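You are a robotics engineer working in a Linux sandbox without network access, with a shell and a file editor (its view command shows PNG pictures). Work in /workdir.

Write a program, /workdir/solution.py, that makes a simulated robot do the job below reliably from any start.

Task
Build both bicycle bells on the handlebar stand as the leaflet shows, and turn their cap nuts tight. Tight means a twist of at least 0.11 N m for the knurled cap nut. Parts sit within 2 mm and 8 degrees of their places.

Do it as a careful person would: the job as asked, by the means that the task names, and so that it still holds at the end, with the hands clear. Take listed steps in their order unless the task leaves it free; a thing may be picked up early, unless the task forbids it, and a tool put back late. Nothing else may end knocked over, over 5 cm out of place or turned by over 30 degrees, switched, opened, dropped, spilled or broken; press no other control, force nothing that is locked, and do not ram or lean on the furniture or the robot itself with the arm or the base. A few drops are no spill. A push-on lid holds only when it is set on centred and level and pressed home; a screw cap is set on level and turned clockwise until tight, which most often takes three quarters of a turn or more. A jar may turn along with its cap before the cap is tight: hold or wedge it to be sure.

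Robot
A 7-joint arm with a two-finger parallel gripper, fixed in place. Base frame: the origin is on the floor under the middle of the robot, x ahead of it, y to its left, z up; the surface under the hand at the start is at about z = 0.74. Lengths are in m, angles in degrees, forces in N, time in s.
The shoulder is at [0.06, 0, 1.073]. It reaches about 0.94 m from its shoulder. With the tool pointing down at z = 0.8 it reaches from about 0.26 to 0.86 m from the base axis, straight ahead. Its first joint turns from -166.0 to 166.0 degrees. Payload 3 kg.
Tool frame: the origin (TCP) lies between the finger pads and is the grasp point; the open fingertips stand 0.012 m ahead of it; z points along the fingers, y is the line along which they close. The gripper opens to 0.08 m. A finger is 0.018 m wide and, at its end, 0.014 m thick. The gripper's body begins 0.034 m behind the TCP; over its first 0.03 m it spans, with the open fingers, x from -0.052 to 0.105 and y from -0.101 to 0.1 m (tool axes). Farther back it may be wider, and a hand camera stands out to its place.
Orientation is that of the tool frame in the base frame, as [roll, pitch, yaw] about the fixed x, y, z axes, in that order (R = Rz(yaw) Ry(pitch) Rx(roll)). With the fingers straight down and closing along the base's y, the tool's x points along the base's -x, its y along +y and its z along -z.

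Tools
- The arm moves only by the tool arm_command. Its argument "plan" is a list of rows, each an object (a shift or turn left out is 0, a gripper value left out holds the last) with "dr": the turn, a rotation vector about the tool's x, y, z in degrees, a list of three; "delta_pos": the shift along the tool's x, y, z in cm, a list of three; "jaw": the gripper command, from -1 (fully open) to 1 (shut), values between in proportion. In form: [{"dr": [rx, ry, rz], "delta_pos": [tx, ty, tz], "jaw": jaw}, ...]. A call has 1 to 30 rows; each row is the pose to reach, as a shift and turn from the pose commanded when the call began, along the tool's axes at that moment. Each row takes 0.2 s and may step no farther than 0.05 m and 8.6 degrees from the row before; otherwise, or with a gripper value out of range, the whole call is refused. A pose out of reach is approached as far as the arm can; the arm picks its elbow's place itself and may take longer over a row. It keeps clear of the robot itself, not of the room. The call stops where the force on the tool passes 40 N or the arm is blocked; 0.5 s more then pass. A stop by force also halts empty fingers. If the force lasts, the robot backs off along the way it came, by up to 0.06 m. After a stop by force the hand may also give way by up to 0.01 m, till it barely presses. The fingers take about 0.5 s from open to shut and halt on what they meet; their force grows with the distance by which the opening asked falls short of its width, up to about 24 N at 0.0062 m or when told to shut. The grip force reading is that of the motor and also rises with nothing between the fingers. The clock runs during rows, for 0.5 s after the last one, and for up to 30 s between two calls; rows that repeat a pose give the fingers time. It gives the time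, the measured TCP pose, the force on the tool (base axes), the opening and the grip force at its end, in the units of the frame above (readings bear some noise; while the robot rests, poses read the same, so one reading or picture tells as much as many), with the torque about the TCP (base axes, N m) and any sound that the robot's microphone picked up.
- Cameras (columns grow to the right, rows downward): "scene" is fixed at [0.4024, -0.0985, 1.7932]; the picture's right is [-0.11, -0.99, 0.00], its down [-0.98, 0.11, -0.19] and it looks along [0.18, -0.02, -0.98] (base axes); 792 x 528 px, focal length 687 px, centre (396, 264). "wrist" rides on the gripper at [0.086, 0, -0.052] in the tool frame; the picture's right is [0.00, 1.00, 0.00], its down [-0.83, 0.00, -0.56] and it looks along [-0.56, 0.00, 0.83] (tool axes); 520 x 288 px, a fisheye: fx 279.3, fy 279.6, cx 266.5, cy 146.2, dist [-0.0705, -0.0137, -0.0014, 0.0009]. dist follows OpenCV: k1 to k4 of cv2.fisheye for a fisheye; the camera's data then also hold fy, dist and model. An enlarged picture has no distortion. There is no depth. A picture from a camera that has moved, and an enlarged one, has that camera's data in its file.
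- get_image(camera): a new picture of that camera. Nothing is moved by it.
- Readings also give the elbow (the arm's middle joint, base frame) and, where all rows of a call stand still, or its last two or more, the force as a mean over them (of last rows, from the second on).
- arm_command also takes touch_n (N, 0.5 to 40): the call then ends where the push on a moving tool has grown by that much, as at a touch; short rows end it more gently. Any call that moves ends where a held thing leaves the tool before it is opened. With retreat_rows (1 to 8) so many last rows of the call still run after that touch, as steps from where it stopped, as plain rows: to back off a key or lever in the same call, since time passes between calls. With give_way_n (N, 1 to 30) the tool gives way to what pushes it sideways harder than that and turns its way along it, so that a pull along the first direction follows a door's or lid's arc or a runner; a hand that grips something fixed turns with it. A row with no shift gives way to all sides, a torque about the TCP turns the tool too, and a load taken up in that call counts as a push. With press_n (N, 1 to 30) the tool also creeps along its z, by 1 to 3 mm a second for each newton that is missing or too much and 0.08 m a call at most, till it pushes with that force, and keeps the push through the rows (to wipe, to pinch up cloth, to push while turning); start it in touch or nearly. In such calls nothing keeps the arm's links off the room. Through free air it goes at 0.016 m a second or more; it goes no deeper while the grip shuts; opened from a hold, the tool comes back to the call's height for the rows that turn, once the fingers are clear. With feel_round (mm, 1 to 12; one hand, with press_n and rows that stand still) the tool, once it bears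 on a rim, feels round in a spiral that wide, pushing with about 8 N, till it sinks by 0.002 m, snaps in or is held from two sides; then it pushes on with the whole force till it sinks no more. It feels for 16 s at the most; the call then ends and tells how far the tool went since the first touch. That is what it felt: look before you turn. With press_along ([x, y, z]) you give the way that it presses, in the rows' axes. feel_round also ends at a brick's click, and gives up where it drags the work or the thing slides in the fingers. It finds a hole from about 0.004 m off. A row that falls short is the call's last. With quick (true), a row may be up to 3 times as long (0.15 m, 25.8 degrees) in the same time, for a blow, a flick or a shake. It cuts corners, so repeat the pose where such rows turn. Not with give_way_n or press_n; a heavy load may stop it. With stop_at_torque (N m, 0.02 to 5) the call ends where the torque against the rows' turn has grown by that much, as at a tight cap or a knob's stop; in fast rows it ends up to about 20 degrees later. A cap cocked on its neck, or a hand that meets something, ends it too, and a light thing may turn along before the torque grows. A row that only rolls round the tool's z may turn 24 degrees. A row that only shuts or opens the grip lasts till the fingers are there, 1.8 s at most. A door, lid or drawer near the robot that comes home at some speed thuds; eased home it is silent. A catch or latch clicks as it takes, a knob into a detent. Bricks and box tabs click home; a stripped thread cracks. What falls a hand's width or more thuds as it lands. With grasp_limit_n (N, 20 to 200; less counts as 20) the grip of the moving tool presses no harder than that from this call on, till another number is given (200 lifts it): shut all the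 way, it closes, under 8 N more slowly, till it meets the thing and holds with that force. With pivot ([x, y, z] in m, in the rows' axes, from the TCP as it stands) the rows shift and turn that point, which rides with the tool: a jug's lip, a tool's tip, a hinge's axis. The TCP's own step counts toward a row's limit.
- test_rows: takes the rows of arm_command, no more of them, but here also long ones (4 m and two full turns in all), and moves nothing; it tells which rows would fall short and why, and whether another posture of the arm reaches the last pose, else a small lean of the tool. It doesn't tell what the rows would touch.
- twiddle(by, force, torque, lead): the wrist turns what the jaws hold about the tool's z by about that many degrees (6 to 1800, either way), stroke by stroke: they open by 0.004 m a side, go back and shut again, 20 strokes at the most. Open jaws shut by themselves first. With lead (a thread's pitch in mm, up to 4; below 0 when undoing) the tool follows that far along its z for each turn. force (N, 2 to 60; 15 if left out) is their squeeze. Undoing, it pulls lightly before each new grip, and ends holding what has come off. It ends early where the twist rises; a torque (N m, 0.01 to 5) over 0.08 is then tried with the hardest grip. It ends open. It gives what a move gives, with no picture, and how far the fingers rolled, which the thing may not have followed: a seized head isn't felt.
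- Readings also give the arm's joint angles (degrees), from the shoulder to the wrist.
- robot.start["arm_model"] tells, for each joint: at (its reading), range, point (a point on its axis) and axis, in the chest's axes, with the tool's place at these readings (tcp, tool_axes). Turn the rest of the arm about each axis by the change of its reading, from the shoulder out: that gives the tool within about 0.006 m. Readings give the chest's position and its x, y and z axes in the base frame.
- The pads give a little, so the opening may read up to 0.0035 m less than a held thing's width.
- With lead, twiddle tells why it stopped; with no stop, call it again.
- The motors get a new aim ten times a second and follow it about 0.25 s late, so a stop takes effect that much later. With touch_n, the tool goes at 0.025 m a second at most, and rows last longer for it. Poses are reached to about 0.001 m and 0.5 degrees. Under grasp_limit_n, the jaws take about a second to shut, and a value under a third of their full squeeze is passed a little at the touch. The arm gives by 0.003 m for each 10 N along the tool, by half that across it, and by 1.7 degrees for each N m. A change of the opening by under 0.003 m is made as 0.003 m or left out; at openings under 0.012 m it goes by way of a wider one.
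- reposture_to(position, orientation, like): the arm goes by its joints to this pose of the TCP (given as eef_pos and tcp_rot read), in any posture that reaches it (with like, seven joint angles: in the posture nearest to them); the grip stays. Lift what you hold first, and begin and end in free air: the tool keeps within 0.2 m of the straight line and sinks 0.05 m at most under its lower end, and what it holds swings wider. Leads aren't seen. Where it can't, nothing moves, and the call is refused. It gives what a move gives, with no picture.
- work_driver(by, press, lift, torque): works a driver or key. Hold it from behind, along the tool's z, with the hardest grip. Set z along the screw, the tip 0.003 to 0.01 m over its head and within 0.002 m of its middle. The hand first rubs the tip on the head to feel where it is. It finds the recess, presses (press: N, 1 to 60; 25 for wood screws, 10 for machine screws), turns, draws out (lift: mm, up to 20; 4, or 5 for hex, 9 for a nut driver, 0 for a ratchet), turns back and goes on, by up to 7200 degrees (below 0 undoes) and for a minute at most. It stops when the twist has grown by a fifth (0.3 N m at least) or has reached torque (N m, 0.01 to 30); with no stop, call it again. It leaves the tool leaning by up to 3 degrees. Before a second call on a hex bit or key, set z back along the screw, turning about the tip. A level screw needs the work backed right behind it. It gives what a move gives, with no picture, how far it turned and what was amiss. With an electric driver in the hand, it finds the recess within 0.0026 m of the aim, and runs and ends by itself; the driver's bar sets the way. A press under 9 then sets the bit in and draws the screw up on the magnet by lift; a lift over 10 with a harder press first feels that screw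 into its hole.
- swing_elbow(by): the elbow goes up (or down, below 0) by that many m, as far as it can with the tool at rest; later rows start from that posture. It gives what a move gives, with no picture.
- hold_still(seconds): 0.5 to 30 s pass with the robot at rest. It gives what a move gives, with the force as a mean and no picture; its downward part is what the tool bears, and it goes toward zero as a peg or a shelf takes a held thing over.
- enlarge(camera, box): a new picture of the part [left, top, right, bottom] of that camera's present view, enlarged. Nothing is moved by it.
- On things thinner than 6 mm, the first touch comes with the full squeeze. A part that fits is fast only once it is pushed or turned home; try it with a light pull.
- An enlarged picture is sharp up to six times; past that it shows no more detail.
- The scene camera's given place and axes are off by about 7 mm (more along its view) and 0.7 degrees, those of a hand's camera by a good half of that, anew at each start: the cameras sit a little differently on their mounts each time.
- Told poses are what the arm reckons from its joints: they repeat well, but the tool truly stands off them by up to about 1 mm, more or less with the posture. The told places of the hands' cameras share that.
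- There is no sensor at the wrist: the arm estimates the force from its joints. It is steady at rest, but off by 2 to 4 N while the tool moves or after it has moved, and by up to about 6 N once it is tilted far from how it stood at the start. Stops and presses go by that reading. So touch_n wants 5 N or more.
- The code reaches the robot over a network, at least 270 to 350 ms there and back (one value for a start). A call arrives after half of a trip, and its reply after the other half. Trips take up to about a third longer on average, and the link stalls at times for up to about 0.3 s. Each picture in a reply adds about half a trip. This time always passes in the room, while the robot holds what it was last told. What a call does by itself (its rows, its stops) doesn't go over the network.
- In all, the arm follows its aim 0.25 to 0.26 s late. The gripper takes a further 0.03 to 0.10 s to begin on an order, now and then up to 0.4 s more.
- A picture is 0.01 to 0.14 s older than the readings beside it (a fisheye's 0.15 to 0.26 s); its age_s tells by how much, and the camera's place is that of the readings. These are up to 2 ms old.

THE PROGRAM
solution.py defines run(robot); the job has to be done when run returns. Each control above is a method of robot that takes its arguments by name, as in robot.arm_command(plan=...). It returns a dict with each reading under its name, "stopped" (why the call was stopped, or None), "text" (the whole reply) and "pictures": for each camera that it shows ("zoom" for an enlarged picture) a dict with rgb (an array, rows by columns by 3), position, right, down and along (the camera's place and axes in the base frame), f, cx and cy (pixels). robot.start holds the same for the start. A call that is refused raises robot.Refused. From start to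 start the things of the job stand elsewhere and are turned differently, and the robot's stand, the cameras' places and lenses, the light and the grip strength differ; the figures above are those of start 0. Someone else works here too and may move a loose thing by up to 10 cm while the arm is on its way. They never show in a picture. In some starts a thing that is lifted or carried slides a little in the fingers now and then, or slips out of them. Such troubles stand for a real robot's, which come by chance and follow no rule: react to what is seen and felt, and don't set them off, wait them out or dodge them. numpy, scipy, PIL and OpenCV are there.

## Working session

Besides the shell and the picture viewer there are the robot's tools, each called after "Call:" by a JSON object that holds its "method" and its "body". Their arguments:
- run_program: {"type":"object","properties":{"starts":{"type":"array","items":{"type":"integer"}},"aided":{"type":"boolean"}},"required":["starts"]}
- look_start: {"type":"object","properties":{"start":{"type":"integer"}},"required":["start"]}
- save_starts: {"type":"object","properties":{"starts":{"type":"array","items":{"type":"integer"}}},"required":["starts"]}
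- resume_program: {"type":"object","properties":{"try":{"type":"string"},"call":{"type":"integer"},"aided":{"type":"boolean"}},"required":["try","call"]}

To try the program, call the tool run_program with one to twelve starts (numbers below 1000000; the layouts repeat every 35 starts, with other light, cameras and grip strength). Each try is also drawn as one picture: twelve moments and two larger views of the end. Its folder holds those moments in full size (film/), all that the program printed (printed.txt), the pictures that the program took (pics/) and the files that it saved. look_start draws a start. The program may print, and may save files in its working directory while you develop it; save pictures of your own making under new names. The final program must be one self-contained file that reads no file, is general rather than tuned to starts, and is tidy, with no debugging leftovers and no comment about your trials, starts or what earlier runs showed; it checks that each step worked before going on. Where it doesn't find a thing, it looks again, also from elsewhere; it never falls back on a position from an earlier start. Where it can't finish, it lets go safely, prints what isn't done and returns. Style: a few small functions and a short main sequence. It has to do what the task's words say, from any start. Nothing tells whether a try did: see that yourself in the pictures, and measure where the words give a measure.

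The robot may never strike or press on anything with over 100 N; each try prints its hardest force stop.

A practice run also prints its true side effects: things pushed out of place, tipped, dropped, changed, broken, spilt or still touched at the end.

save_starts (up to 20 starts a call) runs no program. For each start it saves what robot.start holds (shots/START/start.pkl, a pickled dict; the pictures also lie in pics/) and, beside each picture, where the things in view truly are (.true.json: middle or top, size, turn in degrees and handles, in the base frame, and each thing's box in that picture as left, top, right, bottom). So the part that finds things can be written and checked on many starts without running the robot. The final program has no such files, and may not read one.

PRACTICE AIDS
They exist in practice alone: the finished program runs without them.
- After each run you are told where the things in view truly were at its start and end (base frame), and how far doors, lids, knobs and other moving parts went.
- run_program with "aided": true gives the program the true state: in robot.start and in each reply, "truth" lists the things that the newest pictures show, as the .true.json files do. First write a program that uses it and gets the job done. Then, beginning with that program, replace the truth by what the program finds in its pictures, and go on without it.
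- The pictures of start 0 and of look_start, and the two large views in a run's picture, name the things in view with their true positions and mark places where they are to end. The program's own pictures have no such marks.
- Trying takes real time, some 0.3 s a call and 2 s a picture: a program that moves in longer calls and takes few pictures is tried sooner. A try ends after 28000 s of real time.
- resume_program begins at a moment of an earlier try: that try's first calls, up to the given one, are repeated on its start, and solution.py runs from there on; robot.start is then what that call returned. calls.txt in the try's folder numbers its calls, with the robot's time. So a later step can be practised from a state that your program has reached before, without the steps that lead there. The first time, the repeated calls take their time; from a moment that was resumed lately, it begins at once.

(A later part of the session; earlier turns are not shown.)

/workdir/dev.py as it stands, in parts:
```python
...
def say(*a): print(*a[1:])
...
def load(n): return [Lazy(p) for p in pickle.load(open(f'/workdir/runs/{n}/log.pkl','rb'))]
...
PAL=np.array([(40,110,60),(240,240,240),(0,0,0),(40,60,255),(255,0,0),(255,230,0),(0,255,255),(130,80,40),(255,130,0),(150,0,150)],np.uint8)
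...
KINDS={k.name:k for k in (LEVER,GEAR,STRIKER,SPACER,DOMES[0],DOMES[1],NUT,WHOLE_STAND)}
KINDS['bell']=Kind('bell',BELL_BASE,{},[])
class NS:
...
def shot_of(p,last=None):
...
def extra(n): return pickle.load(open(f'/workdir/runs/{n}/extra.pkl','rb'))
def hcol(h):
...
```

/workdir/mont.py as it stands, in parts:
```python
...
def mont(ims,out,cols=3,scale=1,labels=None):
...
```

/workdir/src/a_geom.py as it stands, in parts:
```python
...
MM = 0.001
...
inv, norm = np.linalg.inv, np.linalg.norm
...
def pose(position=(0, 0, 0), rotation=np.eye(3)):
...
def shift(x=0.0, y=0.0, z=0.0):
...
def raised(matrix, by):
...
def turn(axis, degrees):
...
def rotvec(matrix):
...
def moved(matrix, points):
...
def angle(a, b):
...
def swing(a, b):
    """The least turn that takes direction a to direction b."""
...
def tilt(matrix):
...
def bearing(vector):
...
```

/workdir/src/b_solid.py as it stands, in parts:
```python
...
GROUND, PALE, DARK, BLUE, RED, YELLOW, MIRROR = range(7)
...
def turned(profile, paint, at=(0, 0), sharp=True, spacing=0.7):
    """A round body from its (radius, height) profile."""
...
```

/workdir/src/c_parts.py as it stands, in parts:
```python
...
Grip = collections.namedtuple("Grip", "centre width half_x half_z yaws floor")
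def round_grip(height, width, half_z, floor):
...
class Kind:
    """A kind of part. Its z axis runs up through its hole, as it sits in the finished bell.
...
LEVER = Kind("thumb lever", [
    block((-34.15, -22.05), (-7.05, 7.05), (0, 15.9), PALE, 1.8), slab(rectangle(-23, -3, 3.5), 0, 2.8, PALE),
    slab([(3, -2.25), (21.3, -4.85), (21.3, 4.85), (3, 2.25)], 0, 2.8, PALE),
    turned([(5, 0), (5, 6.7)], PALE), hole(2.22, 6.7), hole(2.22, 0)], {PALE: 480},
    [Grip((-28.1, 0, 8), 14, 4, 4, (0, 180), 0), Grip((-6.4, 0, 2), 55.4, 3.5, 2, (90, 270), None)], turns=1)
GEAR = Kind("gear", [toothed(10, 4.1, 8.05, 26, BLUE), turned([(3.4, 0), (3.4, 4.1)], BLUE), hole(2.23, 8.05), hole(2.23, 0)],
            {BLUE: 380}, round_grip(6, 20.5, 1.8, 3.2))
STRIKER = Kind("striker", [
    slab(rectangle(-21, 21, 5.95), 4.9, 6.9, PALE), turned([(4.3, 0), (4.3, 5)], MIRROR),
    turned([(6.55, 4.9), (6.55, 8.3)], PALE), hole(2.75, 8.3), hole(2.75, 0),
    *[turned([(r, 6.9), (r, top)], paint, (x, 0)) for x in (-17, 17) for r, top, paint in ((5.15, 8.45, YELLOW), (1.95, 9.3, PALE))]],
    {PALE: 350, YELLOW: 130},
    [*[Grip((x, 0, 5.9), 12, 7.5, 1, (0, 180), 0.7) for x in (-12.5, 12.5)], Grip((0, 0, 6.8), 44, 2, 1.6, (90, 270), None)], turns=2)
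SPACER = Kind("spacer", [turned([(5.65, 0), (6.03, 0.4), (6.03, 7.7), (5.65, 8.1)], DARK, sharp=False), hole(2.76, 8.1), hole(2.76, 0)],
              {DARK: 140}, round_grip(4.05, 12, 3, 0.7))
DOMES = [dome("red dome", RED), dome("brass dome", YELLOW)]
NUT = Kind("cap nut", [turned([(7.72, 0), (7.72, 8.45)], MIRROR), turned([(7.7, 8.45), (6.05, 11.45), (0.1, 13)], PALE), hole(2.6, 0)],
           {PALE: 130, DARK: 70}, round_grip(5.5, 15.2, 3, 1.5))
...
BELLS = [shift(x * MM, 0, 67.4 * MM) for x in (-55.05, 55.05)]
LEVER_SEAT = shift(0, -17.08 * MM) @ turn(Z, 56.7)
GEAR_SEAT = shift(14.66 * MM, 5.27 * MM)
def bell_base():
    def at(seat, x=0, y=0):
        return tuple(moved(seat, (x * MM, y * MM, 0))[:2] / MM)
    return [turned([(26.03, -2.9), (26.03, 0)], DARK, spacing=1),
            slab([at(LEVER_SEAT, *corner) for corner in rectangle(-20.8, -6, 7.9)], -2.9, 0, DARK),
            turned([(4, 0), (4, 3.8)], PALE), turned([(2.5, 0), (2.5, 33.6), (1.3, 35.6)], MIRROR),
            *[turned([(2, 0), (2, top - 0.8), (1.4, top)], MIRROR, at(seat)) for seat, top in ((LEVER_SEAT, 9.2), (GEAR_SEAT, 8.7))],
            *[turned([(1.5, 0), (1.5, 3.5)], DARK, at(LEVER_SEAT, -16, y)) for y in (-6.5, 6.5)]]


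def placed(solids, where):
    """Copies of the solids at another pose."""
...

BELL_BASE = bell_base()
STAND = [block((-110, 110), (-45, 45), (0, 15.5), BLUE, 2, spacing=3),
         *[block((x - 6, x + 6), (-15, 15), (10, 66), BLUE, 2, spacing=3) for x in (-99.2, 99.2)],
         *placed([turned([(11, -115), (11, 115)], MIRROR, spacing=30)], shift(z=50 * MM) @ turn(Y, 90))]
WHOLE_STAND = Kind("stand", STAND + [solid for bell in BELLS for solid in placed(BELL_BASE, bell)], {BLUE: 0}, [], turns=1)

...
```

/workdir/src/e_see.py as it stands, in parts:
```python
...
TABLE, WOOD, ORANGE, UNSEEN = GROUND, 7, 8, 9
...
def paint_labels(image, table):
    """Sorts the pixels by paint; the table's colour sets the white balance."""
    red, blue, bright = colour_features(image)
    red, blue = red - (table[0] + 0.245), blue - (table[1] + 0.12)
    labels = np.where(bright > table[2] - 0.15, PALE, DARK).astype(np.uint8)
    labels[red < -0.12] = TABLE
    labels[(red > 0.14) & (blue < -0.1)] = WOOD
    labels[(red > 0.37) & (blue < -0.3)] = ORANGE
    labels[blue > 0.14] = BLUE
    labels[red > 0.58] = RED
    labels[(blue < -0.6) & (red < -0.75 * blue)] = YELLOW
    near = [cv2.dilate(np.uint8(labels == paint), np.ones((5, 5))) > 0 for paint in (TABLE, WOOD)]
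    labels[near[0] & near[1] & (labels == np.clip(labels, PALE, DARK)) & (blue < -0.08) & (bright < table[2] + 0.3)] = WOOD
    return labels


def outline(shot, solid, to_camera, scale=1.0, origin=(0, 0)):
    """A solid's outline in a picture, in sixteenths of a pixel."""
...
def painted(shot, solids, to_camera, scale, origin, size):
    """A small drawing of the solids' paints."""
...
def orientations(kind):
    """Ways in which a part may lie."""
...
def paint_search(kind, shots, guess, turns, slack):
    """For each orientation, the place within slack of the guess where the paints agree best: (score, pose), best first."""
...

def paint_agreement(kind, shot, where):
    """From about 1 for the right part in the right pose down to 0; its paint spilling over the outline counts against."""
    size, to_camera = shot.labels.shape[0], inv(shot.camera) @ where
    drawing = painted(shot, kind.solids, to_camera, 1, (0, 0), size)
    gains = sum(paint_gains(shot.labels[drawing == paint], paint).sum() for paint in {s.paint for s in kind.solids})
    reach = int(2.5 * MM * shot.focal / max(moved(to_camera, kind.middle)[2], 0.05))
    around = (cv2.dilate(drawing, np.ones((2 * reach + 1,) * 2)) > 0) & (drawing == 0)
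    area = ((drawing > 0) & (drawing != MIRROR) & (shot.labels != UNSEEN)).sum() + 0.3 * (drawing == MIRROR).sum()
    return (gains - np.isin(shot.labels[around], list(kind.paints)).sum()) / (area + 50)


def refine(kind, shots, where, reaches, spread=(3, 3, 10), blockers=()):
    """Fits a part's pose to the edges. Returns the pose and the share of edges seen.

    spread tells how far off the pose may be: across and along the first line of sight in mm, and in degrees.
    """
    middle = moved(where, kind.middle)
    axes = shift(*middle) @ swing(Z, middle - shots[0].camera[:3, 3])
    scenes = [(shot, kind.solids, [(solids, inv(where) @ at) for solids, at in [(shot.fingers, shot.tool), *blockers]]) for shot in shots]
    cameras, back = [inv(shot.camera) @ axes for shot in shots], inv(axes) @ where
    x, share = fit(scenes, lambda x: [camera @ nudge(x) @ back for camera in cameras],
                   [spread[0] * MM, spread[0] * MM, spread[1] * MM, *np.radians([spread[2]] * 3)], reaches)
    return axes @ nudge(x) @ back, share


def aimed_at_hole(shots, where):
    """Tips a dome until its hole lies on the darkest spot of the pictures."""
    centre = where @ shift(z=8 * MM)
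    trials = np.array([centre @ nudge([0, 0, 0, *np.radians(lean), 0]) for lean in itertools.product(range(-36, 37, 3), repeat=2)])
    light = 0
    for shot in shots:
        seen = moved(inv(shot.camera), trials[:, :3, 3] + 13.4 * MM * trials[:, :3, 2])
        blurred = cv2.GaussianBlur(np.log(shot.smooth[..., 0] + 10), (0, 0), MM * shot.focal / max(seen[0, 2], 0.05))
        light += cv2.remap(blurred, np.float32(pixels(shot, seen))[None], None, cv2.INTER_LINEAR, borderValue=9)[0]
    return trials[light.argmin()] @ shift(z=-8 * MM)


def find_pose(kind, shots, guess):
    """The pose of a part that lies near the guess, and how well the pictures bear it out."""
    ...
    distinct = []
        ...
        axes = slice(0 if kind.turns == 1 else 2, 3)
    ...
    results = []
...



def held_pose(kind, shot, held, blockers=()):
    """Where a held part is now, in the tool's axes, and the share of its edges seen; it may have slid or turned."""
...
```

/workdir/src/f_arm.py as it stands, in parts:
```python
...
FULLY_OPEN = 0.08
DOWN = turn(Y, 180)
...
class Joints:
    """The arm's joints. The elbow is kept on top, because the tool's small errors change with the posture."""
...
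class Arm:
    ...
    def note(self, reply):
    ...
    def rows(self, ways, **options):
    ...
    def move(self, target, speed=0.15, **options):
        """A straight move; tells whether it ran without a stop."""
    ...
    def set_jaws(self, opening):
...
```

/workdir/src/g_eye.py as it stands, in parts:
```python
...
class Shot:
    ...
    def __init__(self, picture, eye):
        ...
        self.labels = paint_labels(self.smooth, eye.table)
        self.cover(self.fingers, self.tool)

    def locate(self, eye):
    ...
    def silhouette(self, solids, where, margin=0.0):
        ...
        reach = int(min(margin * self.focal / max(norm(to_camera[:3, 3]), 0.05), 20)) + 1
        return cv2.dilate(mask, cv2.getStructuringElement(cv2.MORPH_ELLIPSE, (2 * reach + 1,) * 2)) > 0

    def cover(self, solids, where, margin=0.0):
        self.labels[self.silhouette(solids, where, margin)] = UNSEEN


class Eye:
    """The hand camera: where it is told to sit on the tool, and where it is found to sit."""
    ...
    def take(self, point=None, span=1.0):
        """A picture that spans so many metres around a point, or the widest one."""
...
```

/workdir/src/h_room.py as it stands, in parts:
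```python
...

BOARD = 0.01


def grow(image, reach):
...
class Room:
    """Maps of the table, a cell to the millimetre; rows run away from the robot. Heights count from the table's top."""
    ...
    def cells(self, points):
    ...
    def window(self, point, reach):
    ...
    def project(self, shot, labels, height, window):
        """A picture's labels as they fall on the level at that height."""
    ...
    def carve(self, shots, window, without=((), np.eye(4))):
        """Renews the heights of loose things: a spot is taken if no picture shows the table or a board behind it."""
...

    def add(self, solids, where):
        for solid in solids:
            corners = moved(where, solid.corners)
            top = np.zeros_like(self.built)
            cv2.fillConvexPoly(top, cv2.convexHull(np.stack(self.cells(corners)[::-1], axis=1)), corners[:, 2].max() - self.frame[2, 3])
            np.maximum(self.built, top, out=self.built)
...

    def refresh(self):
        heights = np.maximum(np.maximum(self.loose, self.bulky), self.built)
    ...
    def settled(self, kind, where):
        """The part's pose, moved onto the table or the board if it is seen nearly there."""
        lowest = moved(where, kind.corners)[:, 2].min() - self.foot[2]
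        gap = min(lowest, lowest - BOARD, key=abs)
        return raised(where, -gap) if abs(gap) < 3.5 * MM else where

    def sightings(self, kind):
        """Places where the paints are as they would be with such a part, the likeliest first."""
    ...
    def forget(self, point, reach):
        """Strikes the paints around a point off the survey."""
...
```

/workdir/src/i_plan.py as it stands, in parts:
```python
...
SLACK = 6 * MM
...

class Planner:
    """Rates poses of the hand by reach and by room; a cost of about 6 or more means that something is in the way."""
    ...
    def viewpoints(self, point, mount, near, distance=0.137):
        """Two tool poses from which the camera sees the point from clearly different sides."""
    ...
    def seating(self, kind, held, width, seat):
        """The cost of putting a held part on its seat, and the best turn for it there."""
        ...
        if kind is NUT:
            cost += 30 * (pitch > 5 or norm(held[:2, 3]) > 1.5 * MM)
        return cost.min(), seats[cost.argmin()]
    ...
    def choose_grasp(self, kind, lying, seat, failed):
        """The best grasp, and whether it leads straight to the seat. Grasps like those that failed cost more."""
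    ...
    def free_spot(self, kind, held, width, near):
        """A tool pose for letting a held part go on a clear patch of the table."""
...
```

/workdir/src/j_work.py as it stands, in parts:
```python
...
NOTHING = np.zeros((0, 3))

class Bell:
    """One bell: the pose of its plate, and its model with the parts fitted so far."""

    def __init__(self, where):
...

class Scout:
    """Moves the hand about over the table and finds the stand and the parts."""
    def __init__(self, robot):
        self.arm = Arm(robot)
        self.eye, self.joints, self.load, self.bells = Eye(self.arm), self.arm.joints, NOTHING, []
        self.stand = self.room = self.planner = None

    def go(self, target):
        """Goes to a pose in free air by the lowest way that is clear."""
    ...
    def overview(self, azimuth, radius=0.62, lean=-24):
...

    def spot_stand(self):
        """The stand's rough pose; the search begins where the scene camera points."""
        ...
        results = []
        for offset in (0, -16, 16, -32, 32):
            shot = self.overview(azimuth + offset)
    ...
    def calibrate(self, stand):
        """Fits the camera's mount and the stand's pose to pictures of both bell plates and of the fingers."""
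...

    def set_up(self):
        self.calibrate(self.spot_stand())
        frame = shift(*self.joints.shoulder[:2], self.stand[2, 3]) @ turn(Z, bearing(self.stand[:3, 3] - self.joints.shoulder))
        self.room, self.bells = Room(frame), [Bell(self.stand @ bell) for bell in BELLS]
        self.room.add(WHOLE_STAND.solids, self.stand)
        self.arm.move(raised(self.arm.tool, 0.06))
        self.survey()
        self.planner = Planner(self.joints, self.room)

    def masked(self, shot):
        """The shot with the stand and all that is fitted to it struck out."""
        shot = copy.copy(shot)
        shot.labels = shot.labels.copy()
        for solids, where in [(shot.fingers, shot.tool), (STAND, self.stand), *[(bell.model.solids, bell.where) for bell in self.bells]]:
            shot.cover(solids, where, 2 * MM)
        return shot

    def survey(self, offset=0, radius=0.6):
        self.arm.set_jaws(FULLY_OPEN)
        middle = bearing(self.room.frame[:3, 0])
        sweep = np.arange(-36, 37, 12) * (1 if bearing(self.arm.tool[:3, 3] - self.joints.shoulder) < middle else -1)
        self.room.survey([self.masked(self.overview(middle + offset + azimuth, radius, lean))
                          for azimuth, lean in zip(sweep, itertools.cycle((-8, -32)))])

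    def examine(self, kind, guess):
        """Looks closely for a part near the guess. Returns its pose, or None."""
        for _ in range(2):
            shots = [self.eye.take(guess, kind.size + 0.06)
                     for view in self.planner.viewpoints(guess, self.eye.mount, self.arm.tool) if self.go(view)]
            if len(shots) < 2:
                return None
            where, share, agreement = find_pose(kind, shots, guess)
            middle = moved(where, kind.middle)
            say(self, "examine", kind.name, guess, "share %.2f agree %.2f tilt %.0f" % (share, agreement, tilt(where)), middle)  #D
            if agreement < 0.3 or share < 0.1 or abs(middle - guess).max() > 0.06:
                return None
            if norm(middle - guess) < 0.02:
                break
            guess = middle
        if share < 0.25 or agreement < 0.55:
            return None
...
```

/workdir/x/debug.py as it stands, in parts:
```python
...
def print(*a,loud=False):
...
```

View /workdir/v/m.png

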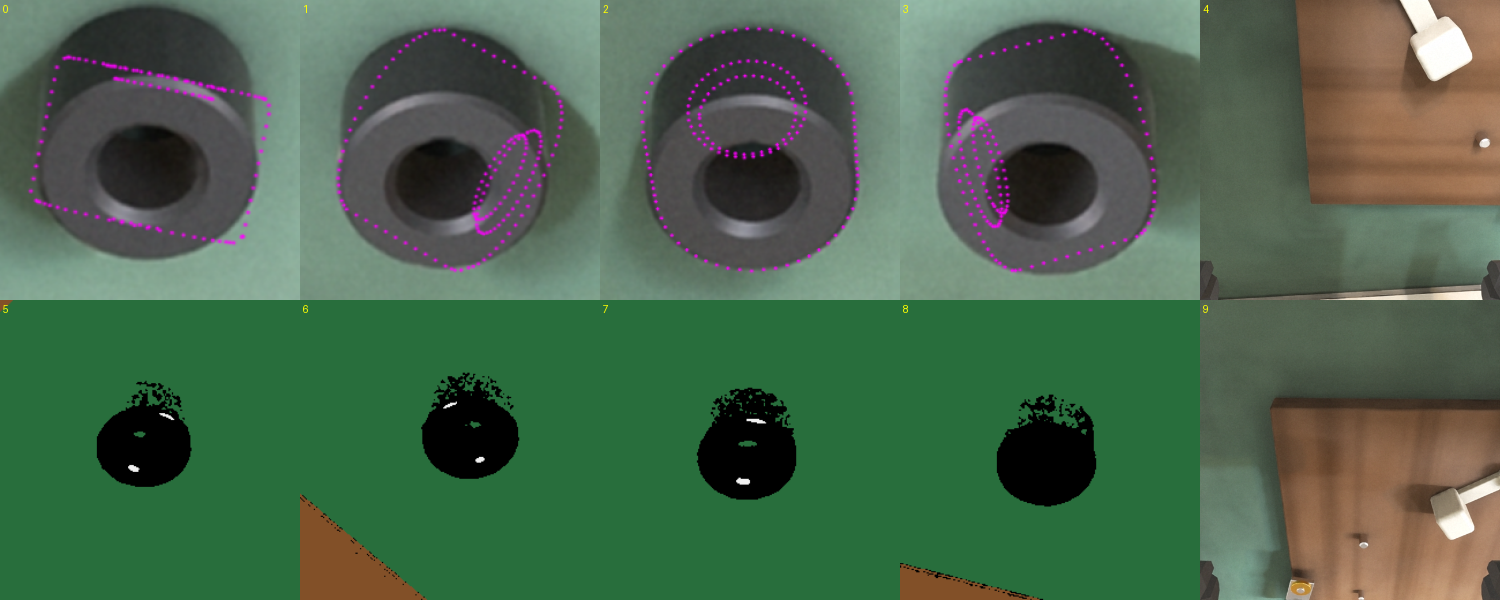

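```bash
cd /workdir && python - <<'E'
s=open('src/e_see.py').read()
s=s.replace("    labels[red < -0.12] = TABLE\n","    labels[(red < -0.12) & (bright > table[2] - 0.85)] = TABLE\n")
s=s.replace('''def paint_agreement(kind, shot, where):
    """From about 1 for the right part in the right pose down to 0; its paint spilling over the outline counts against."""''','''def paint_agreement(kind, shot, where):
    """From about 1 for the right part in the right pose down to 0; its paint spilling over the outline counts against."""''')
s=s.replace('''def refine(kind, shots, where, reaches, spread=(3, 3, 10), blockers=()):
    """Fits a part's pose to the edges. Returns the pose and the share of edges seen.

    spread tells how far off the pose may be: across and along the first line of sight in mm, and in degrees.
    """
    middle = moved(where, kind.middle)
    axes = shift(*middle) @ swing(Z, middle - shots[0].camera[:3, 3])
''','''def refine(kind, shots, where, reaches, spread=(3, 3, 10), blockers=(), line=None):
    """Fits a part's pose to the edges. Returns the pose and the share of edges seen.

    spread tells how far off the pose may be: across and along a line (the first line of sight) in mm, and in degrees.
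    """
    middle = moved(where, kind.middle)
    axes = shift(*middle) @ swing(Z, middle - shots[0].camera[:3, 3] if line is None else line)
''')
a=s.index('def find_pose'); b=s.index('def held_pose')
s=s[:a]+'''def find_pose(kind, shots, guess, blockers=()):
    """The pose of a part that lies near the guess, the share of its edges seen and how well its paints agree."""
    guess = moved(paint_search(kind, shots, guess, orientations(kind)[::5], 0.035)[0][1], kind.middle)
    ranked = [where for _, where in paint_search(kind, shots, guess, orientations(kind), 0.004 + kind.size / 5)]
    distinct, axes = [next(where for where in ranked if tilt(where) < 1)], slice(0 if kind.turns == 1 else 2, 3)
    for where in ranked:
        if len(distinct) < 12 and all(norm((where - other)[:3, axes]) > 0.45 for other in distinct):
            distinct.append(where)
    results = []
    for where in distinct:
        where, share = refine(kind, shots, where, (2.5, 2, 1.5, 1, 0.7, 0.5), blockers=blockers)
        if kind in DOMES and tilt(where) < 60:
            where, share = refine(kind, shots, aimed_at_hole(shots, where), (1.5, 1, 0.7, 0.5), blockers=blockers)
        results.append((share, np.mean([paint_agreement(kind, shot, where) for shot in shots]), where))
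    share, agreement, where = max(results, key=lambda result: 2 * result[0] + result[1])
    where, share = max((refine(kind, shots, trial, (1, 0.7, 0.5, 0.4, 0.3), blockers=blockers) for trial in tooth_turns(kind, where)),
                       key=lambda result: result[1])
    if kind is SPACER and tilt(where) > 90:
        where = where @ shift(*2 * kind.middle) @ turn(X, 180)
    return where, share, agreement


'''+s[b:]
s=s.replace('''def aimed_at_hole(''','''def tooth_turns(kind, where):
    return [where @ turn(Z, yaw) for yaw in ((0, 4.6, 9.2) if kind is GEAR else (0,))]


def aimed_at_hole(''')
open('src/e_see.py','w').write(s)

s=open('src/c_parts.py').read()
s=s.replace("Grip((x, 0, 5.9), 12, 7.5, 1, (0, 180), 0.7) for x in (-12.5, 12.5)","Grip((x, 0, 5.9), 12, 7.5, 1, (0, 180), 2.7) for x in (-13, 13)")
s=s.replace("round_grip(6, 20.5, 1.8, 3.2)","round_grip(6, 20.3, 1.8, 3.2)")
s=s.replace("turned([(4, 0), (4, 3.8)], PALE)","turned([(4, 0), (4, 4.4)], PALE)") if False else s
s=s.replace('''BELL_BASE = bell_base()
''','')
s=s.replace('''WHOLE_STAND = Kind("stand", STAND + [solid for bell in BELLS for solid in placed(BELL_BASE, bell)], {BLUE: 0}, [], turns=1)''',
'''BELL_BASES = [placed(bell_base(), bell) for bell in BELLS]
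WHOLE_STAND = Kind("stand", STAND + BELL_BASES[0] + BELL_BASES[1], {BLUE: 0}, [], turns=1)''')
open('src/c_parts.py','w').write(s)

s=open('src/h_room.py').read()
a=s.index('    def add(self'); b=s.index('    def refresh')
s=s[:a]+'''    def build(self, solids, where):
        """Renews the heights of the stand and of what is fitted to it."""
        self.built[:] = 0
        for corners in sorted((moved(where, solid.corners) for solid in solids), key=lambda corners: corners[:, 2].max()):
            cv2.fillConvexPoly(self.built, cv2.convexHull(np.stack(self.cells(corners)[::-1], axis=1)), corners[:, 2].max() - self.foot[2])
        self.refresh()

'''+s[b:]
s=s.replace('''moved onto the table or the board if it is seen nearly there."""''','''moved onto the table, a board or the stand's foot if it is seen nearly there."""''')
s=s.replace('''        gap = min(lowest, lowest - BOARD, key=abs)
''','''        under = self.built[self.cells(moved(where, kind.middle))]
        gap = lowest - STAND_FOOT if under else min(lowest, lowest - BOARD, key=abs)
''')
s=s.replace("BOARD = 0.01\n","BOARD, STAND_FOOT = 10 * MM, 15.5 * MM\n")
open('src/h_room.py','w').write(s)

s=open('src/j_work.py').read()
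a=s.index('\n\nclass Bell'); b=s.index('class Scout')
s=s[:a]+'\n\n'+s[b:]
s=s.replace('''        self.eye, self.joints, self.load, self.bells = Eye(self.arm), self.arm.joints, NOTHING, []
        self.stand = self.room = self.planner = None
''','''        self.eye, self.joints, self.load = Eye(self.arm), self.arm.joints, NOTHING
        self.bells = [Kind("bell", solids, {}, []) for solids in BELL_BASES]
        self.stand = self.room = self.planner = self.overviews = None

    def fixed(self):
        """The stand with all that is fitted to it, and its pose."""
        return STAND + self.bells[0].solids + self.bells[1].solids, self.stand
''')
a=s.index('    def set_up(')
s=s[:a]+'''    def set_up(self):
        """Finds the stand and maps the table around it."""
        self.planner = None
        if not any(self.calibrate(self.spot_stand(offsets)) > 0.2 for offsets in ((0, -16, 16, -32, 32), (8, -8, 24, -24))):
            return False
        self.room = Room(shift(*self.joints.shoulder[:2], self.stand[2, 3]) @ turn(Z, bearing(self.stand[:3, 3] - self.joints.shoulder)))
        self.room.build(*self.fixed())
        self.arm.move(raised(self.arm.tool, 0.06))
        self.survey()
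        self.planner = Planner(self.joints, self.room)
        return True

    def survey(self, offset=0, radius=0.6):
        self.arm.set_jaws(FULLY_OPEN)
        middle = bearing(self.room.frame[:3, 0])
        sweep = np.arange(-36, 37, 12) * (1 if bearing(self.arm.tool[:3, 3] - self.joints.shoulder) < middle else -1)
        self.overviews = [self.overview(middle + offset + azimuth, radius, lean).without(*self.fixed())
                          for azimuth, lean in zip(sweep, itertools.cycle((-8, -32)))]
        self.room.survey(self.overviews)

    def sightings(self, kind):
        """Places where the survey may show such a part, the likeliest first."""
        def likeness(spot):
            shot = min(self.overviews, key=lambda shot: angle(spot - shot.camera[:3, 3], shot.camera[:3, 2] - Z))
            return paint_agreement(kind, shot, paint_search(kind, [shot], spot, orientations(kind)[::3], 0.02)[0][1])
        return sorted(self.room.sightings(kind)[:8], key=likeness, reverse=True)[:4]

    def examine(self, kind, guess):
        """Looks closely for a part near the guess. Returns its pose, or None."""
        for _ in range(3):
            shots = [self.eye.take(guess, kind.size + 0.07)
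                     for view in self.planner.viewpoints(guess, self.eye.mount, self.arm.tool) if self.go(view)]
            if len(shots) < 2:
                return None
            near = [self.fixed()] if self.room.built[self.room.window(guess, 50)].any() else []
            where, share, agreement = find_pose(kind, [shot.beside(*self.fixed()) for shot in shots], guess, near)
            middle = moved(where, kind.middle)
            say(self, "examine", kind.name, guess, "share %.2f agree %.2f tilt %.0f" % (share, agreement, tilt(where)), middle)  #D
            if agreement < 0.25 or share < 0.1 or abs(middle - guess).max() > 0.07:
                return None
            if norm(middle - guess) < 0.025:
                break
            guess = middle
        if share < 0.28 or agreement < 0.4:
            return None
        self.room.carve([shot.without(*self.fixed()) for shot in shots], self.room.window(guess, 75), (kind.solids, where))
        self.room.refresh()
        return where

    def guesses(self, kind, hints):
        """Where to look for a part: the hints, the survey's sightings, then on the stand and in surveys from elsewhere."""
        yield from hints
        yield from self.sightings(kind)[:2]
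        for count, view in enumerate(((0, 0.6), (6, 0.68), (-6, 0.5))):
            self.survey(*view)
            yield from self.sightings(kind)
            if count == 0:
                spots = [(x, y, 0.02) for x in (-0.08, -0.027, 0.027, 0.08) for y in (-0.03, 0.03)] + [bell[:3, 3] + 0.01 * Z for bell in BELLS]
                yield from moved(self.stand, spots)

    def find(self, kind, hints):
        return next((where for where in (self.examine(kind, guess) for guess in self.guesses(kind, hints)) if where is not None), None)
'''
s=s.replace("def spot_stand(self):","def spot_stand(self, offsets):").replace("for offset in (0, -16, 16, -32, 32):","for offset in offsets:")
open('src/j_work.py','w').write(s)

s=open('src/g_eye.py').read()
s=s.replace('''        self.cover(self.fingers, self.tool)
''','''        self.labels[self.silhouette(self.fingers, self.tool, MM)] = UNSEEN
''')
s=s.replace('''    def cover(self, solids, where, margin=0.0):
        self.labels[self.silhouette(solids, where, margin)] = UNSEEN
''','''    def struck_out(self, mask):
        shot = copy.copy(self)
        shot.labels = np.where(mask | self.silhouette(self.fingers, self.tool, 2.5 * MM), UNSEEN, self.labels).astype(np.uint8)
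        return shot

    def without(self, solids, where):
        """The shot with all that lies within the solids' outlines struck out."""
        return self.struck_out(self.silhouette(solids, where, 2 * MM))

    def beside(self, solids, where):
        """The shot with the solids' own paints struck out, so that what lies on them remains."""
        to_camera = inv(self.camera) @ where
        drawing = painted(self, [solid for solid in solids if moved(to_camera, solid.corners)[:, 2].min() > 0.01], to_camera, 1, (0, 0), len(self.labels))
        own = [(grow(np.uint8(drawing == paint), 6) > 0) & ((self.labels == paint) | (paint == MIRROR)) for paint in range(PALE, MIRROR + 1)]
        return self.struck_out(np.any(own, axis=0))
''')
s=s.replace('''        for solid in solids:
            cv2.fillConvexPoly(mask, outline(self, solid, to_camera), 1, shift=4)
''','''        for solid in solids:
            if moved(to_camera, solid.corners)[:, 2].max() > 0.01:
                cv2.fillConvexPoly(mask, outline(self, solid, to_camera), 1, shift=4)
''')
s=s.replace('''        return cv2.dilate(mask, cv2.getStructuringElement(cv2.MORPH_ELLIPSE, (2 * reach + 1,) * 2)) > 0''','''        return grow(mask, reach) > 0''')
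open('src/g_eye.py','w').write(s)
s=open('dev.py').read().replace("Kind('bell',BELL_BASE,{},[])","Kind('bell',BELL_BASES[0]+BELL_BASES[1],{},[])"); open('dev.py','w').write(s)
E
cat > src/k_job.py <<'E'
# ---------------------------------------------------------------- building

# Each part's place over its bell's plate, and the height of the top of the pin that it goes on.
POST = 35.6 * MM
SEATS = {LEVER: (LEVER_SEAT, 9.2 * MM), GEAR: (GEAR_SEAT, 8.7 * MM), STRIKER: (shift(z=5.2 * MM), POST),
         SPACER: (shift(z=13.3 * MM), POST), **{dome: (shift(z=7 * MM), POST) for dome in DOMES}, NUT: (shift(z=32.4 * MM), POST)}
THREAD, PITCH = 4 * MM, 0.8
TOUCH = 6
TIGHT, TIGHTER = 0.14, 0.2


class Hand(Scout):
    """Takes parts and lets them go. While it holds one, held is the part's pose in the tool's axes."""

    kind = held = None
    width = FULLY_OPEN

    def holds(self):
        return self.arm.jaw == 1 and self.width - 4.5 * MM < self.arm.opening < self.width + 2.5 * MM

    def spot(self):
        return moved(self.arm.tool @ self.held, self.kind.middle)

    def let_go(self, slack=SLACK):
        """Opens the fingers and draws them up."""
        self.arm.set_jaws(self.width + slack)
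        self.load = NOTHING
        self.arm.move(raised(self.arm.tool, 0.03), 0.05)

    def look_in_hand(self, blockers=()):
        """Measures how the part sits between the pads, and tells whether it is seen there."""
        before = self.held  #D
        self.held, share = held_pose(self.kind, self.eye.take(self.spot(), self.kind.size + 0.025), self.held, blockers)
        say(self, " in hand share %.2f" % share, (moved(self.held, self.kind.middle) - moved(before, self.kind.middle)) / MM, np.degrees(rotvec(self.held @ inv(before))))  #D
        self.load = moved(self.held, self.kind.corners[::3])
        return share > 0.28

    def pick(self, kind, lying, grasp):
        """Takes a part and lifts it."""
        self.kind, self.width, self.held = kind, grasp.grip.width * MM, grasp.held
        way_up = Z - grasp.tool[:3, 1] * grasp.tool[2, 1]
        self.arm.set_jaws(self.width + SLACK)
        if not self.go(shift(*0.035 * way_up) @ lying @ inv(grasp.held)):
            return False
        shot = self.eye.take(moved(lying, kind.middle), kind.size + 0.02)
        before = lying  #D
        lying, share = refine(kind, [shot], lying, (2, 1.5, 1, 0.7, 0.5), (2, 0.5, 1), [self.fixed()])
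        say(self, " pre-grasp share %.2f" % share, (lying - before)[:3, 3] / MM)  #D
        tool = lying @ inv(grasp.held)
        if share < 0.25 or not self.arm.move(shift(*0.018 * way_up) @ tool, 0.06):
            return False
        self.arm.move(tool, 0.015, touch_n=TOUCH)
        say(self, " down miss", (self.arm.tool - tool)[:3, 3] / MM, "F", self.arm.reply["wrist_force"])  #D
        if norm((self.arm.tool - tool)[:3, 3]) < 2.5 * MM:
            self.arm.set_jaws(0)
            held = inv(self.arm.tool) @ lying
            self.held = shift(y=-moved(held, np.array(grasp.grip.centre) * MM)[1]) @ held
            say(self, " gripped %.1f" % (self.arm.opening / MM), "F", self.arm.reply["wrist_force"])  #D
        if not (self.holds() and self.arm.move(raised(self.arm.tool, 0.04), 0.025, touch_n=2 * TOUCH) and self.holds()):
            self.let_go()
            return False
        self.room.forget(moved(lying, kind.middle), kind.size / 2)
        return True

    def set_down(self):
        """Lets a held part go, as upright as can be, on a free patch of the table. Returns where it was last held."""
        if self.holds():
            tool = self.planner.free_spot(self.kind, self.held, self.width, self.arm.tool[:3, 3])
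            if self.go(raised(tool, 0.04)) and self.arm.move(raised(tool, 0.012), 0.06):
                self.arm.move(tool, 0.012, touch_n=TOUCH)
            say(self, " set down miss", (self.arm.tool - tool)[:3, 3] / MM, "tilt %.0f" % tilt(self.arm.tool @ self.held))  #D
        spot, dropped = self.spot(), not self.holds()
        self.let_go(2 * SLACK)
        if dropped:
            self.survey()
            return sorted(self.sightings(self.kind)[:2], key=lambda sighting: norm(sighting - spot))
        return [spot]


class Builder(Hand):
    """Fits the parts to the bells; side 0 is the left bell."""

    stand_lost = False

    def seat(self, kind, side):
        return self.stand @ BELLS[side] @ SEATS[kind][0]

    def look_at_bell(self, side, blockers=()):
        """Brings the stand's pose up to date by a picture of one bell, and returns the picture."""
        bell, middle = self.bells[side], moved(self.stand @ BELLS[side], 0.012 * Z)
        shot = self.eye.take(middle, 0.09)
        where, share = refine(bell, [shot], self.stand, (2, 1.5, 1, 0.7, 0.5), (2, 0.7, 0.3), blockers)
        if share < 0.4:
            wide = refine(bell, [shot], self.stand, (9, 7, 5, 4, 3, 2, 1.5, 1, 0.7, 0.5), (6, 1, 2), blockers, Z)
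            where, share = max((where, share), wide, key=lambda result: result[1])
        say(self, " bell share %.2f" % share, (where @ BELLS[side] - self.stand @ BELLS[side])[:3, 3] / MM)  #D
        self.stand_lost = share < 0.25
        if not self.stand_lost:
            self.stand = shift(*middle) @ swing(where[:3, 2], Z) @ shift(*-middle) @ where
        return shot

    def aim(self, side, height):
        """Brings the held part so high over its seat. Returns the tool's pose for the seat, or None."""
        for _ in range(3):
            cost, goal = self.planner.seating(self.kind, self.held, self.width, self.seat(self.kind, side))
            say(self, " seating cost %.1f" % cost)  #D
            if not (cost < 14 and self.go(raised(goal, height) @ inv(self.held)) and self.holds() and self.look_in_hand([self.fixed()])):
                return None
            goal = inv(self.stand) @ goal
            self.look_at_bell(side, [(self.kind.solids, self.arm.tool @ self.held)])
            tool = self.stand @ goal @ inv(self.held)
            if self.stand_lost or (self.kind is NUT and not centred(self.held)):
                return None
            if norm(rotvec(inv(tool) @ self.arm.tool)) < 0.06 and norm((tool - self.arm.tool)[:2, 3]) < 2.5 * MM:
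                return tool
        return None

    def insert(self, side):
        """Sets the held part on its pin and tells whether it went down to its seat."""
        seat, pin_top = SEATS[self.kind]
        depth = pin_top - seat[2, 3]
        for _ in range(3):
            tool = self.aim(side, depth + 8 * MM)
            if tool is None or not self.arm.move(raised(tool, depth + 3 * MM), 0.03):
                return False

            def short():
                return self.arm.tool[2, 3] - tool[2, 3] > min(0.4 * depth, 2.5 * MM)
            self.arm.move(raised(tool, -MM), 0.01, touch_n=TOUCH)
            say(self, " insert miss", (self.arm.tool - tool)[:3, 3] / MM, "F", self.arm.reply["wrist_force"], bool(self.arm.reply["stopped"]))  #D
            if self.holds() and short():
                self.arm.rows([np.zeros(6)] * 3, press_n=9, feel_round=3, press_along=list(-self.arm.tool[2, :3]))
                say(self, " felt miss", (self.arm.tool - tool)[:3, 3] / MM, "F", self.arm.reply["wrist_force"])  #D
            if not (self.holds() and short()):
                return self.holds()
            self.arm.move(raised(self.arm.tool, tool[2, 3] + depth + 8 * MM - self.arm.tool[2, 3]), 0.02)
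        return False

    def twiddle(self, side, by, torque):
        """Turns the nut with the hand upright over the post; tells whether the twist rose to that torque."""
        if self.arm.opening > self.width + 3 * MM:
            grip = moved(self.stand @ BELLS[side], 43 * MM * Z)
            self.arm.move(shift(*grip) @ turn(Z, bearing(-self.arm.tool[:3, 0])) @ DOWN, 0.02)
        self.arm.note(self.arm.robot.twiddle(by=by, force=15, torque=torque, lead=PITCH * np.sign(by)))
        self.arm.jaw = 1.0 if self.arm.opening < self.width + 2.5 * MM else 1 - 2 * self.arm.opening / FULLY_OPEN
        say(self, " twiddle", by, torque, self.arm.reply["fingers rolled"], self.arm.reply["stopped"], "z %.1f" % ((inv(self.stand @ BELLS[side]) @ self.arm.tool)[2, 3] / MM))  #D
        return "rose" in (self.arm.reply["stopped"] or "")

    def tighten(self, side):
        """Runs the nut down its thread and turns it tight, then a little more."""
        tight = any(self.twiddle(side, by, TIGHT) for by in (400, 1300, 1300, 600, 600))
        if tight:
            self.twiddle(side, 200, TIGHTER)
        return tight

    def seated(self, kind, side):
        """Whether the part just let go is seen on its seat; if so, it becomes a part of the bell."""
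        def seat():
            return raised(self.seat(kind, side), -THREAD * (kind is NUT))
        shot = self.look_at_bell(side, [(kind.solids, seat())])
        where, share = max((refine(kind, [shot], trial, (3, 2, 1.5, 1, 0.7, 0.5), (0.3, 3, 5), [self.fixed()], Z)
                            for trial in tooth_turns(kind, seat())), key=lambda result: result[1])
        off = inv(seat()) @ where
        say(self, " seated share %.2f" % share, off[:3, 3] / MM, np.degrees(rotvec(off)))  #D
        if share < 0.33 or not in_place(kind, off):
            return False
        self.add(kind, side, seat() @ turn(Z, bearing(off[:3, 0])))
        return True

    def add(self, kind, side, where):
        self.bells[side] = Kind("bell", self.bells[side].solids + placed(kind.solids, inv(self.stand) @ where), {}, [])
        self.room.build(*self.fixed())

    def fit_held(self, side):
        """Puts the held part on the bell and checks it. A nut that isn't both down and tight is taken off again."""
        if not self.insert(side):
            return False
        tight, grip = self.kind is not NUT or self.tighten(side), self.arm.tool
        self.let_go()
        if tight and self.seated(self.kind, side):
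            return True
        if self.kind is NUT and self.arm.move(grip, 0.02, touch_n=TOUCH):
            any(self.twiddle(side, -1500, 0.3) or self.holds() for _ in range(2))
            self.arm.move(raised(self.arm.tool, 0.02), 0.02, touch_n=2 * TOUCH)
        return False

    def mount(self, kind, side):
        """Gets one part onto a bell: turns it over where needed, and finds it anew after whatever goes wrong."""
        hints, failed = [], []
        for _ in range(14):
            lying = self.find(kind, hints)
            if lying is None:
                return False
            if kind is not NUT and in_place(kind, inv(self.seat(kind, side)) @ lying):
                self.add(kind, side, lying)
                return True
            cost, grasp, direct = self.planner.choose_grasp(kind, self.room.settled(kind, lying), self.seat(kind, side), failed)
            if grasp is None:
                return False
            say(self, " grasp cost %.1f own %.1f" % (cost, grasp.cost), direct, "w %.0f lean %.0f pitch %.0f" % (grasp.grip.width, 180 - tilt(grasp.tool), angle(grasp.held[:3, 2], -Z)), moved(grasp.held, np.array(grasp.grip.centre) * MM) / MM)  #D
            if not self.pick(kind, lying, grasp):
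                hints, failed = [moved(lying, kind.middle)], failed + [grasp.tool]
            elif self.look_in_hand() and direct and self.fit_held(side):
                return True
            elif self.arm.jaw < 1:
                hints, failed = [moved(self.seat(kind, side), kind.middle)], []
            else:
                hints, failed = self.set_down(), []
            if self.stand_lost:
                self.arm.move(raised(self.arm.tool, 0.1))
                self.stand_lost = not self.set_up()
        return False


def in_place(kind, off):
    """Whether a part with this pose in its seat's axes sits well."""
    period = 360 / kind.turns if kind.turns else 1
    yaw = abs((bearing(off[:3, 0]) + period / 2) % period - period / 2)
    return norm(off[:3, 3]) < 1.7 * MM and tilt(off) < 6 and yaw < 6
E
python - <<'E'
s=open('/workdir/src/i_plan.py').read()
s=s.replace("cost += 30 * (pitch > 5 or norm(held[:2, 3]) > 1.5 * MM)","cost += 30 * (not centred(held))")
s=s.replace('''class Planner:''','''def centred(held):
    """Whether a held part's axis is the tool's, so that turning the wrist turns it on the spot."""
    return angle(held[:3, 2], -Z) < 3.5 and norm(held[:2, 3]) < 1.1 * MM


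class Planner:''')
open('/workdir/src/i_plan.py','w').write(s)
E
cat > src/z_run.py <<'E'
def run(robot):
    builder = Builder(robot)
    pairs = [[LEVER] * 2, [GEAR] * 2, [STRIKER] * 2, [SPACER] * 2, DOMES, [NUT] * 2]
    todo = [(kind, side) for pair in pairs for side, kind in enumerate(pair)]
    try:
        if builder.set_up():
            while todo and builder.mount(*todo[0]):
                todo.pop(0)
    except robot.Refused as refusal:
        print("The robot refused a call:", refusal)
        if builder.holds():
            builder.set_down()
    builder.arm.move(raised(builder.arm.tool, 0.08))
    if todo:
        print("Not done:", ", ".join(f"{kind.name} of the {('left', 'right')[side]} bell" for kind, side in todo))
E
cat >> dev.py <<'E'
def builder(n,L=None,upto=None):
    """offline Builder with the first survey of a run"""
    L=L or load(n); E=extra(n); b=Builder.__new__(Builder); b.stand=E['stand']; b.bells=[Kind('bell',s,{},[]) for s in BELL_BASES]
    b.room=Room(E['room']['frame']@inv(shift(.25,-.75))); b.room.build(*b.fixed()); b.joints=Joints(E['start']); b.load=NOTHING
    idx=[i for i,p in enumerate(L[:upto or 24]) if abs(p['f']-497)<8 and i>8 and p['tcp'][0][2]>1][-7:]
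    b.overviews=[shot_of(L[i]).without(*b.fixed()) for i in idx]; b.room.survey(b.overviews); b.planner=Planner(b.joints,b.room); return b
E
cat > t_room.py <<'E'
from dev import *
ims=[]
for n in sys.argv[1:]:
    n,*u=n.split(':'); b=builder(n,upto=int(u[0]) if u else None); room=b.room
    whole=tuple(slice(0,s) for s in room.shape)
    seen=np.array([room.project(s,s.labels,.005,whole) for s in b.overviews]); pic=np.zeros((*room.shape,3)); cnt=np.zeros(room.shape)
    for l in seen: pic+=PAL[l]*(l!=UNSEEN)[...,None]; cnt+=l!=UNSEEN
    pic=np.uint8(pic/np.maximum(cnt,1)[...,None]); pic[cnt==0]=(150,0,150)
    pic=np.ascontiguousarray(pic[::-1,::-1]); t=time.time()
    for m,k in enumerate((LEVER,GEAR,STRIKER,SPACER,*DOMES,NUT)):
        for j,g in enumerate(b.sightings(k)):
            r,c=room.cells(g); cv2.circle(pic,(1500-int(c),850-int(r)),22,(255,255,0),1) if j<2 else 0; cv2.putText(pic,k.name.split()[-1][:3]+str(j),(1500-int(c)+22,850-int(r)-30+10*m),0,.6,(255,255,255),1)
    print('sightings',time.time()-t)
    ims+=[cv2.resize(pic[130:780,100:1400],(900,450),interpolation=cv2.INTER_AREA),cv2.resize(np.ascontiguousarray(hcol(room.fine))[130:780,100:1400],(900,450),interpolation=cv2.INTER_AREA)]
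mont(ims,'v/m.png',2)
E
cat > t2.py <<'E'
from dev import *
L=load('012_start13'); b=builder('012_start13',L)
for i in (90,93,97):
    S=[shot_of(L[j]).beside(*b.fixed()) for j in (i,i+1)]; t=time.time(); w,sh,ag=find_pose(SPACER,S,L[i]['fits'][0][1][:3,3]); print(i,round(tilt(w)),round(sh,2),round(ag,2),round(time.time()-t,1))
for side in (0,1):
    for k in (LEVER,GEAR): b.add(k,side,b.seat(k,side))
for k,i in ((STRIKER,72),(STRIKER,79),(SPACER,90),(SPACER,108)):
  S=[shot_of(L[j]) for j in (i,i+1)]; w,sh,ag=find_pose(k,S,L[i]['fits'][0][1][:3,3]); b.room.carve([s.without(*b.fixed()) for s in S],b.room.window(w[:3,3],75),(k.solids,w)); b.room.refresh()
  if i==90:
    for side in (0,1): b.add(STRIKER,side,b.seat(STRIKER,side))
  for side in (0,1):
    cost,g,direct=b.planner.choose_grasp(k,b.room.settled(k,w),b.seat(k,side),[])
    print(i,k.name,side,'cost %.1f own %.1f'%(cost,g.cost),direct,"w %.0f lean %.0f pitch %.0f" % (g.grip.width, 180 - tilt(g.tool), angle(g.held[:3, 2], -Z)), moved(g.held, np.array(g.grip.centre) * MM) / MM,g.grip.centre)
E
export OMP_NUM_THREADS=1 OPENBLAS_NUM_THREADS=1; (python t2.py > o1.txt 2>&1 & python t_room.py 012_start13 012_start19 > o2.txt 2>&1; wait); cat o1.txt o2.txt
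```

```text
90 1 0.71 0.84 0.4
93 0 0.77 0.84 0.4
97 90 0.68 0.84 0.4
72 striker 0 cost 0.5 own 0.4 True w 12 lean 1 pitch 0 [ 0.  0. 10.] (13, 0, 5.9)
72 striker 1 cost 0.5 own 0.4 True w 12 lean 1 pitch 0 [ 0.  0. 10.] (13, 0, 5.9)
79 striker 0 cost 7.2 own 0.2 False w 44 lean 0 pitch 0 [-0.  0.  7.] (0, 0, 6.8)
79 striker 1 cost 7.2 own 0.2 False w 44 lean 0 pitch 0 [-0.  0.  7.] (0, 0, 6.8)
90 spacer 0 cost 1.3 own 1.3 True w 12 lean 1 pitch 0 [ 0.  0. 10.] (0, 0, 4.05)
90 spacer 1 cost 1.3 own 1.3 True w 12 lean 1 pitch 0 [ 0.  0. 10.] (0, 0, 4.05)
108 spacer 0 cost 1.3 own 1.3 True w 12 lean 3 pitch 0 [-0. -0. 10.] (0, 0, 4.05)
108 spacer 1 cost 1.3 own 1.3 True w 12 lean 3 pitch 0 [-0. -0. 10.] (0, 0, 4.05)
sightings 3.723734140396118
sightings 3.440136432647705
```

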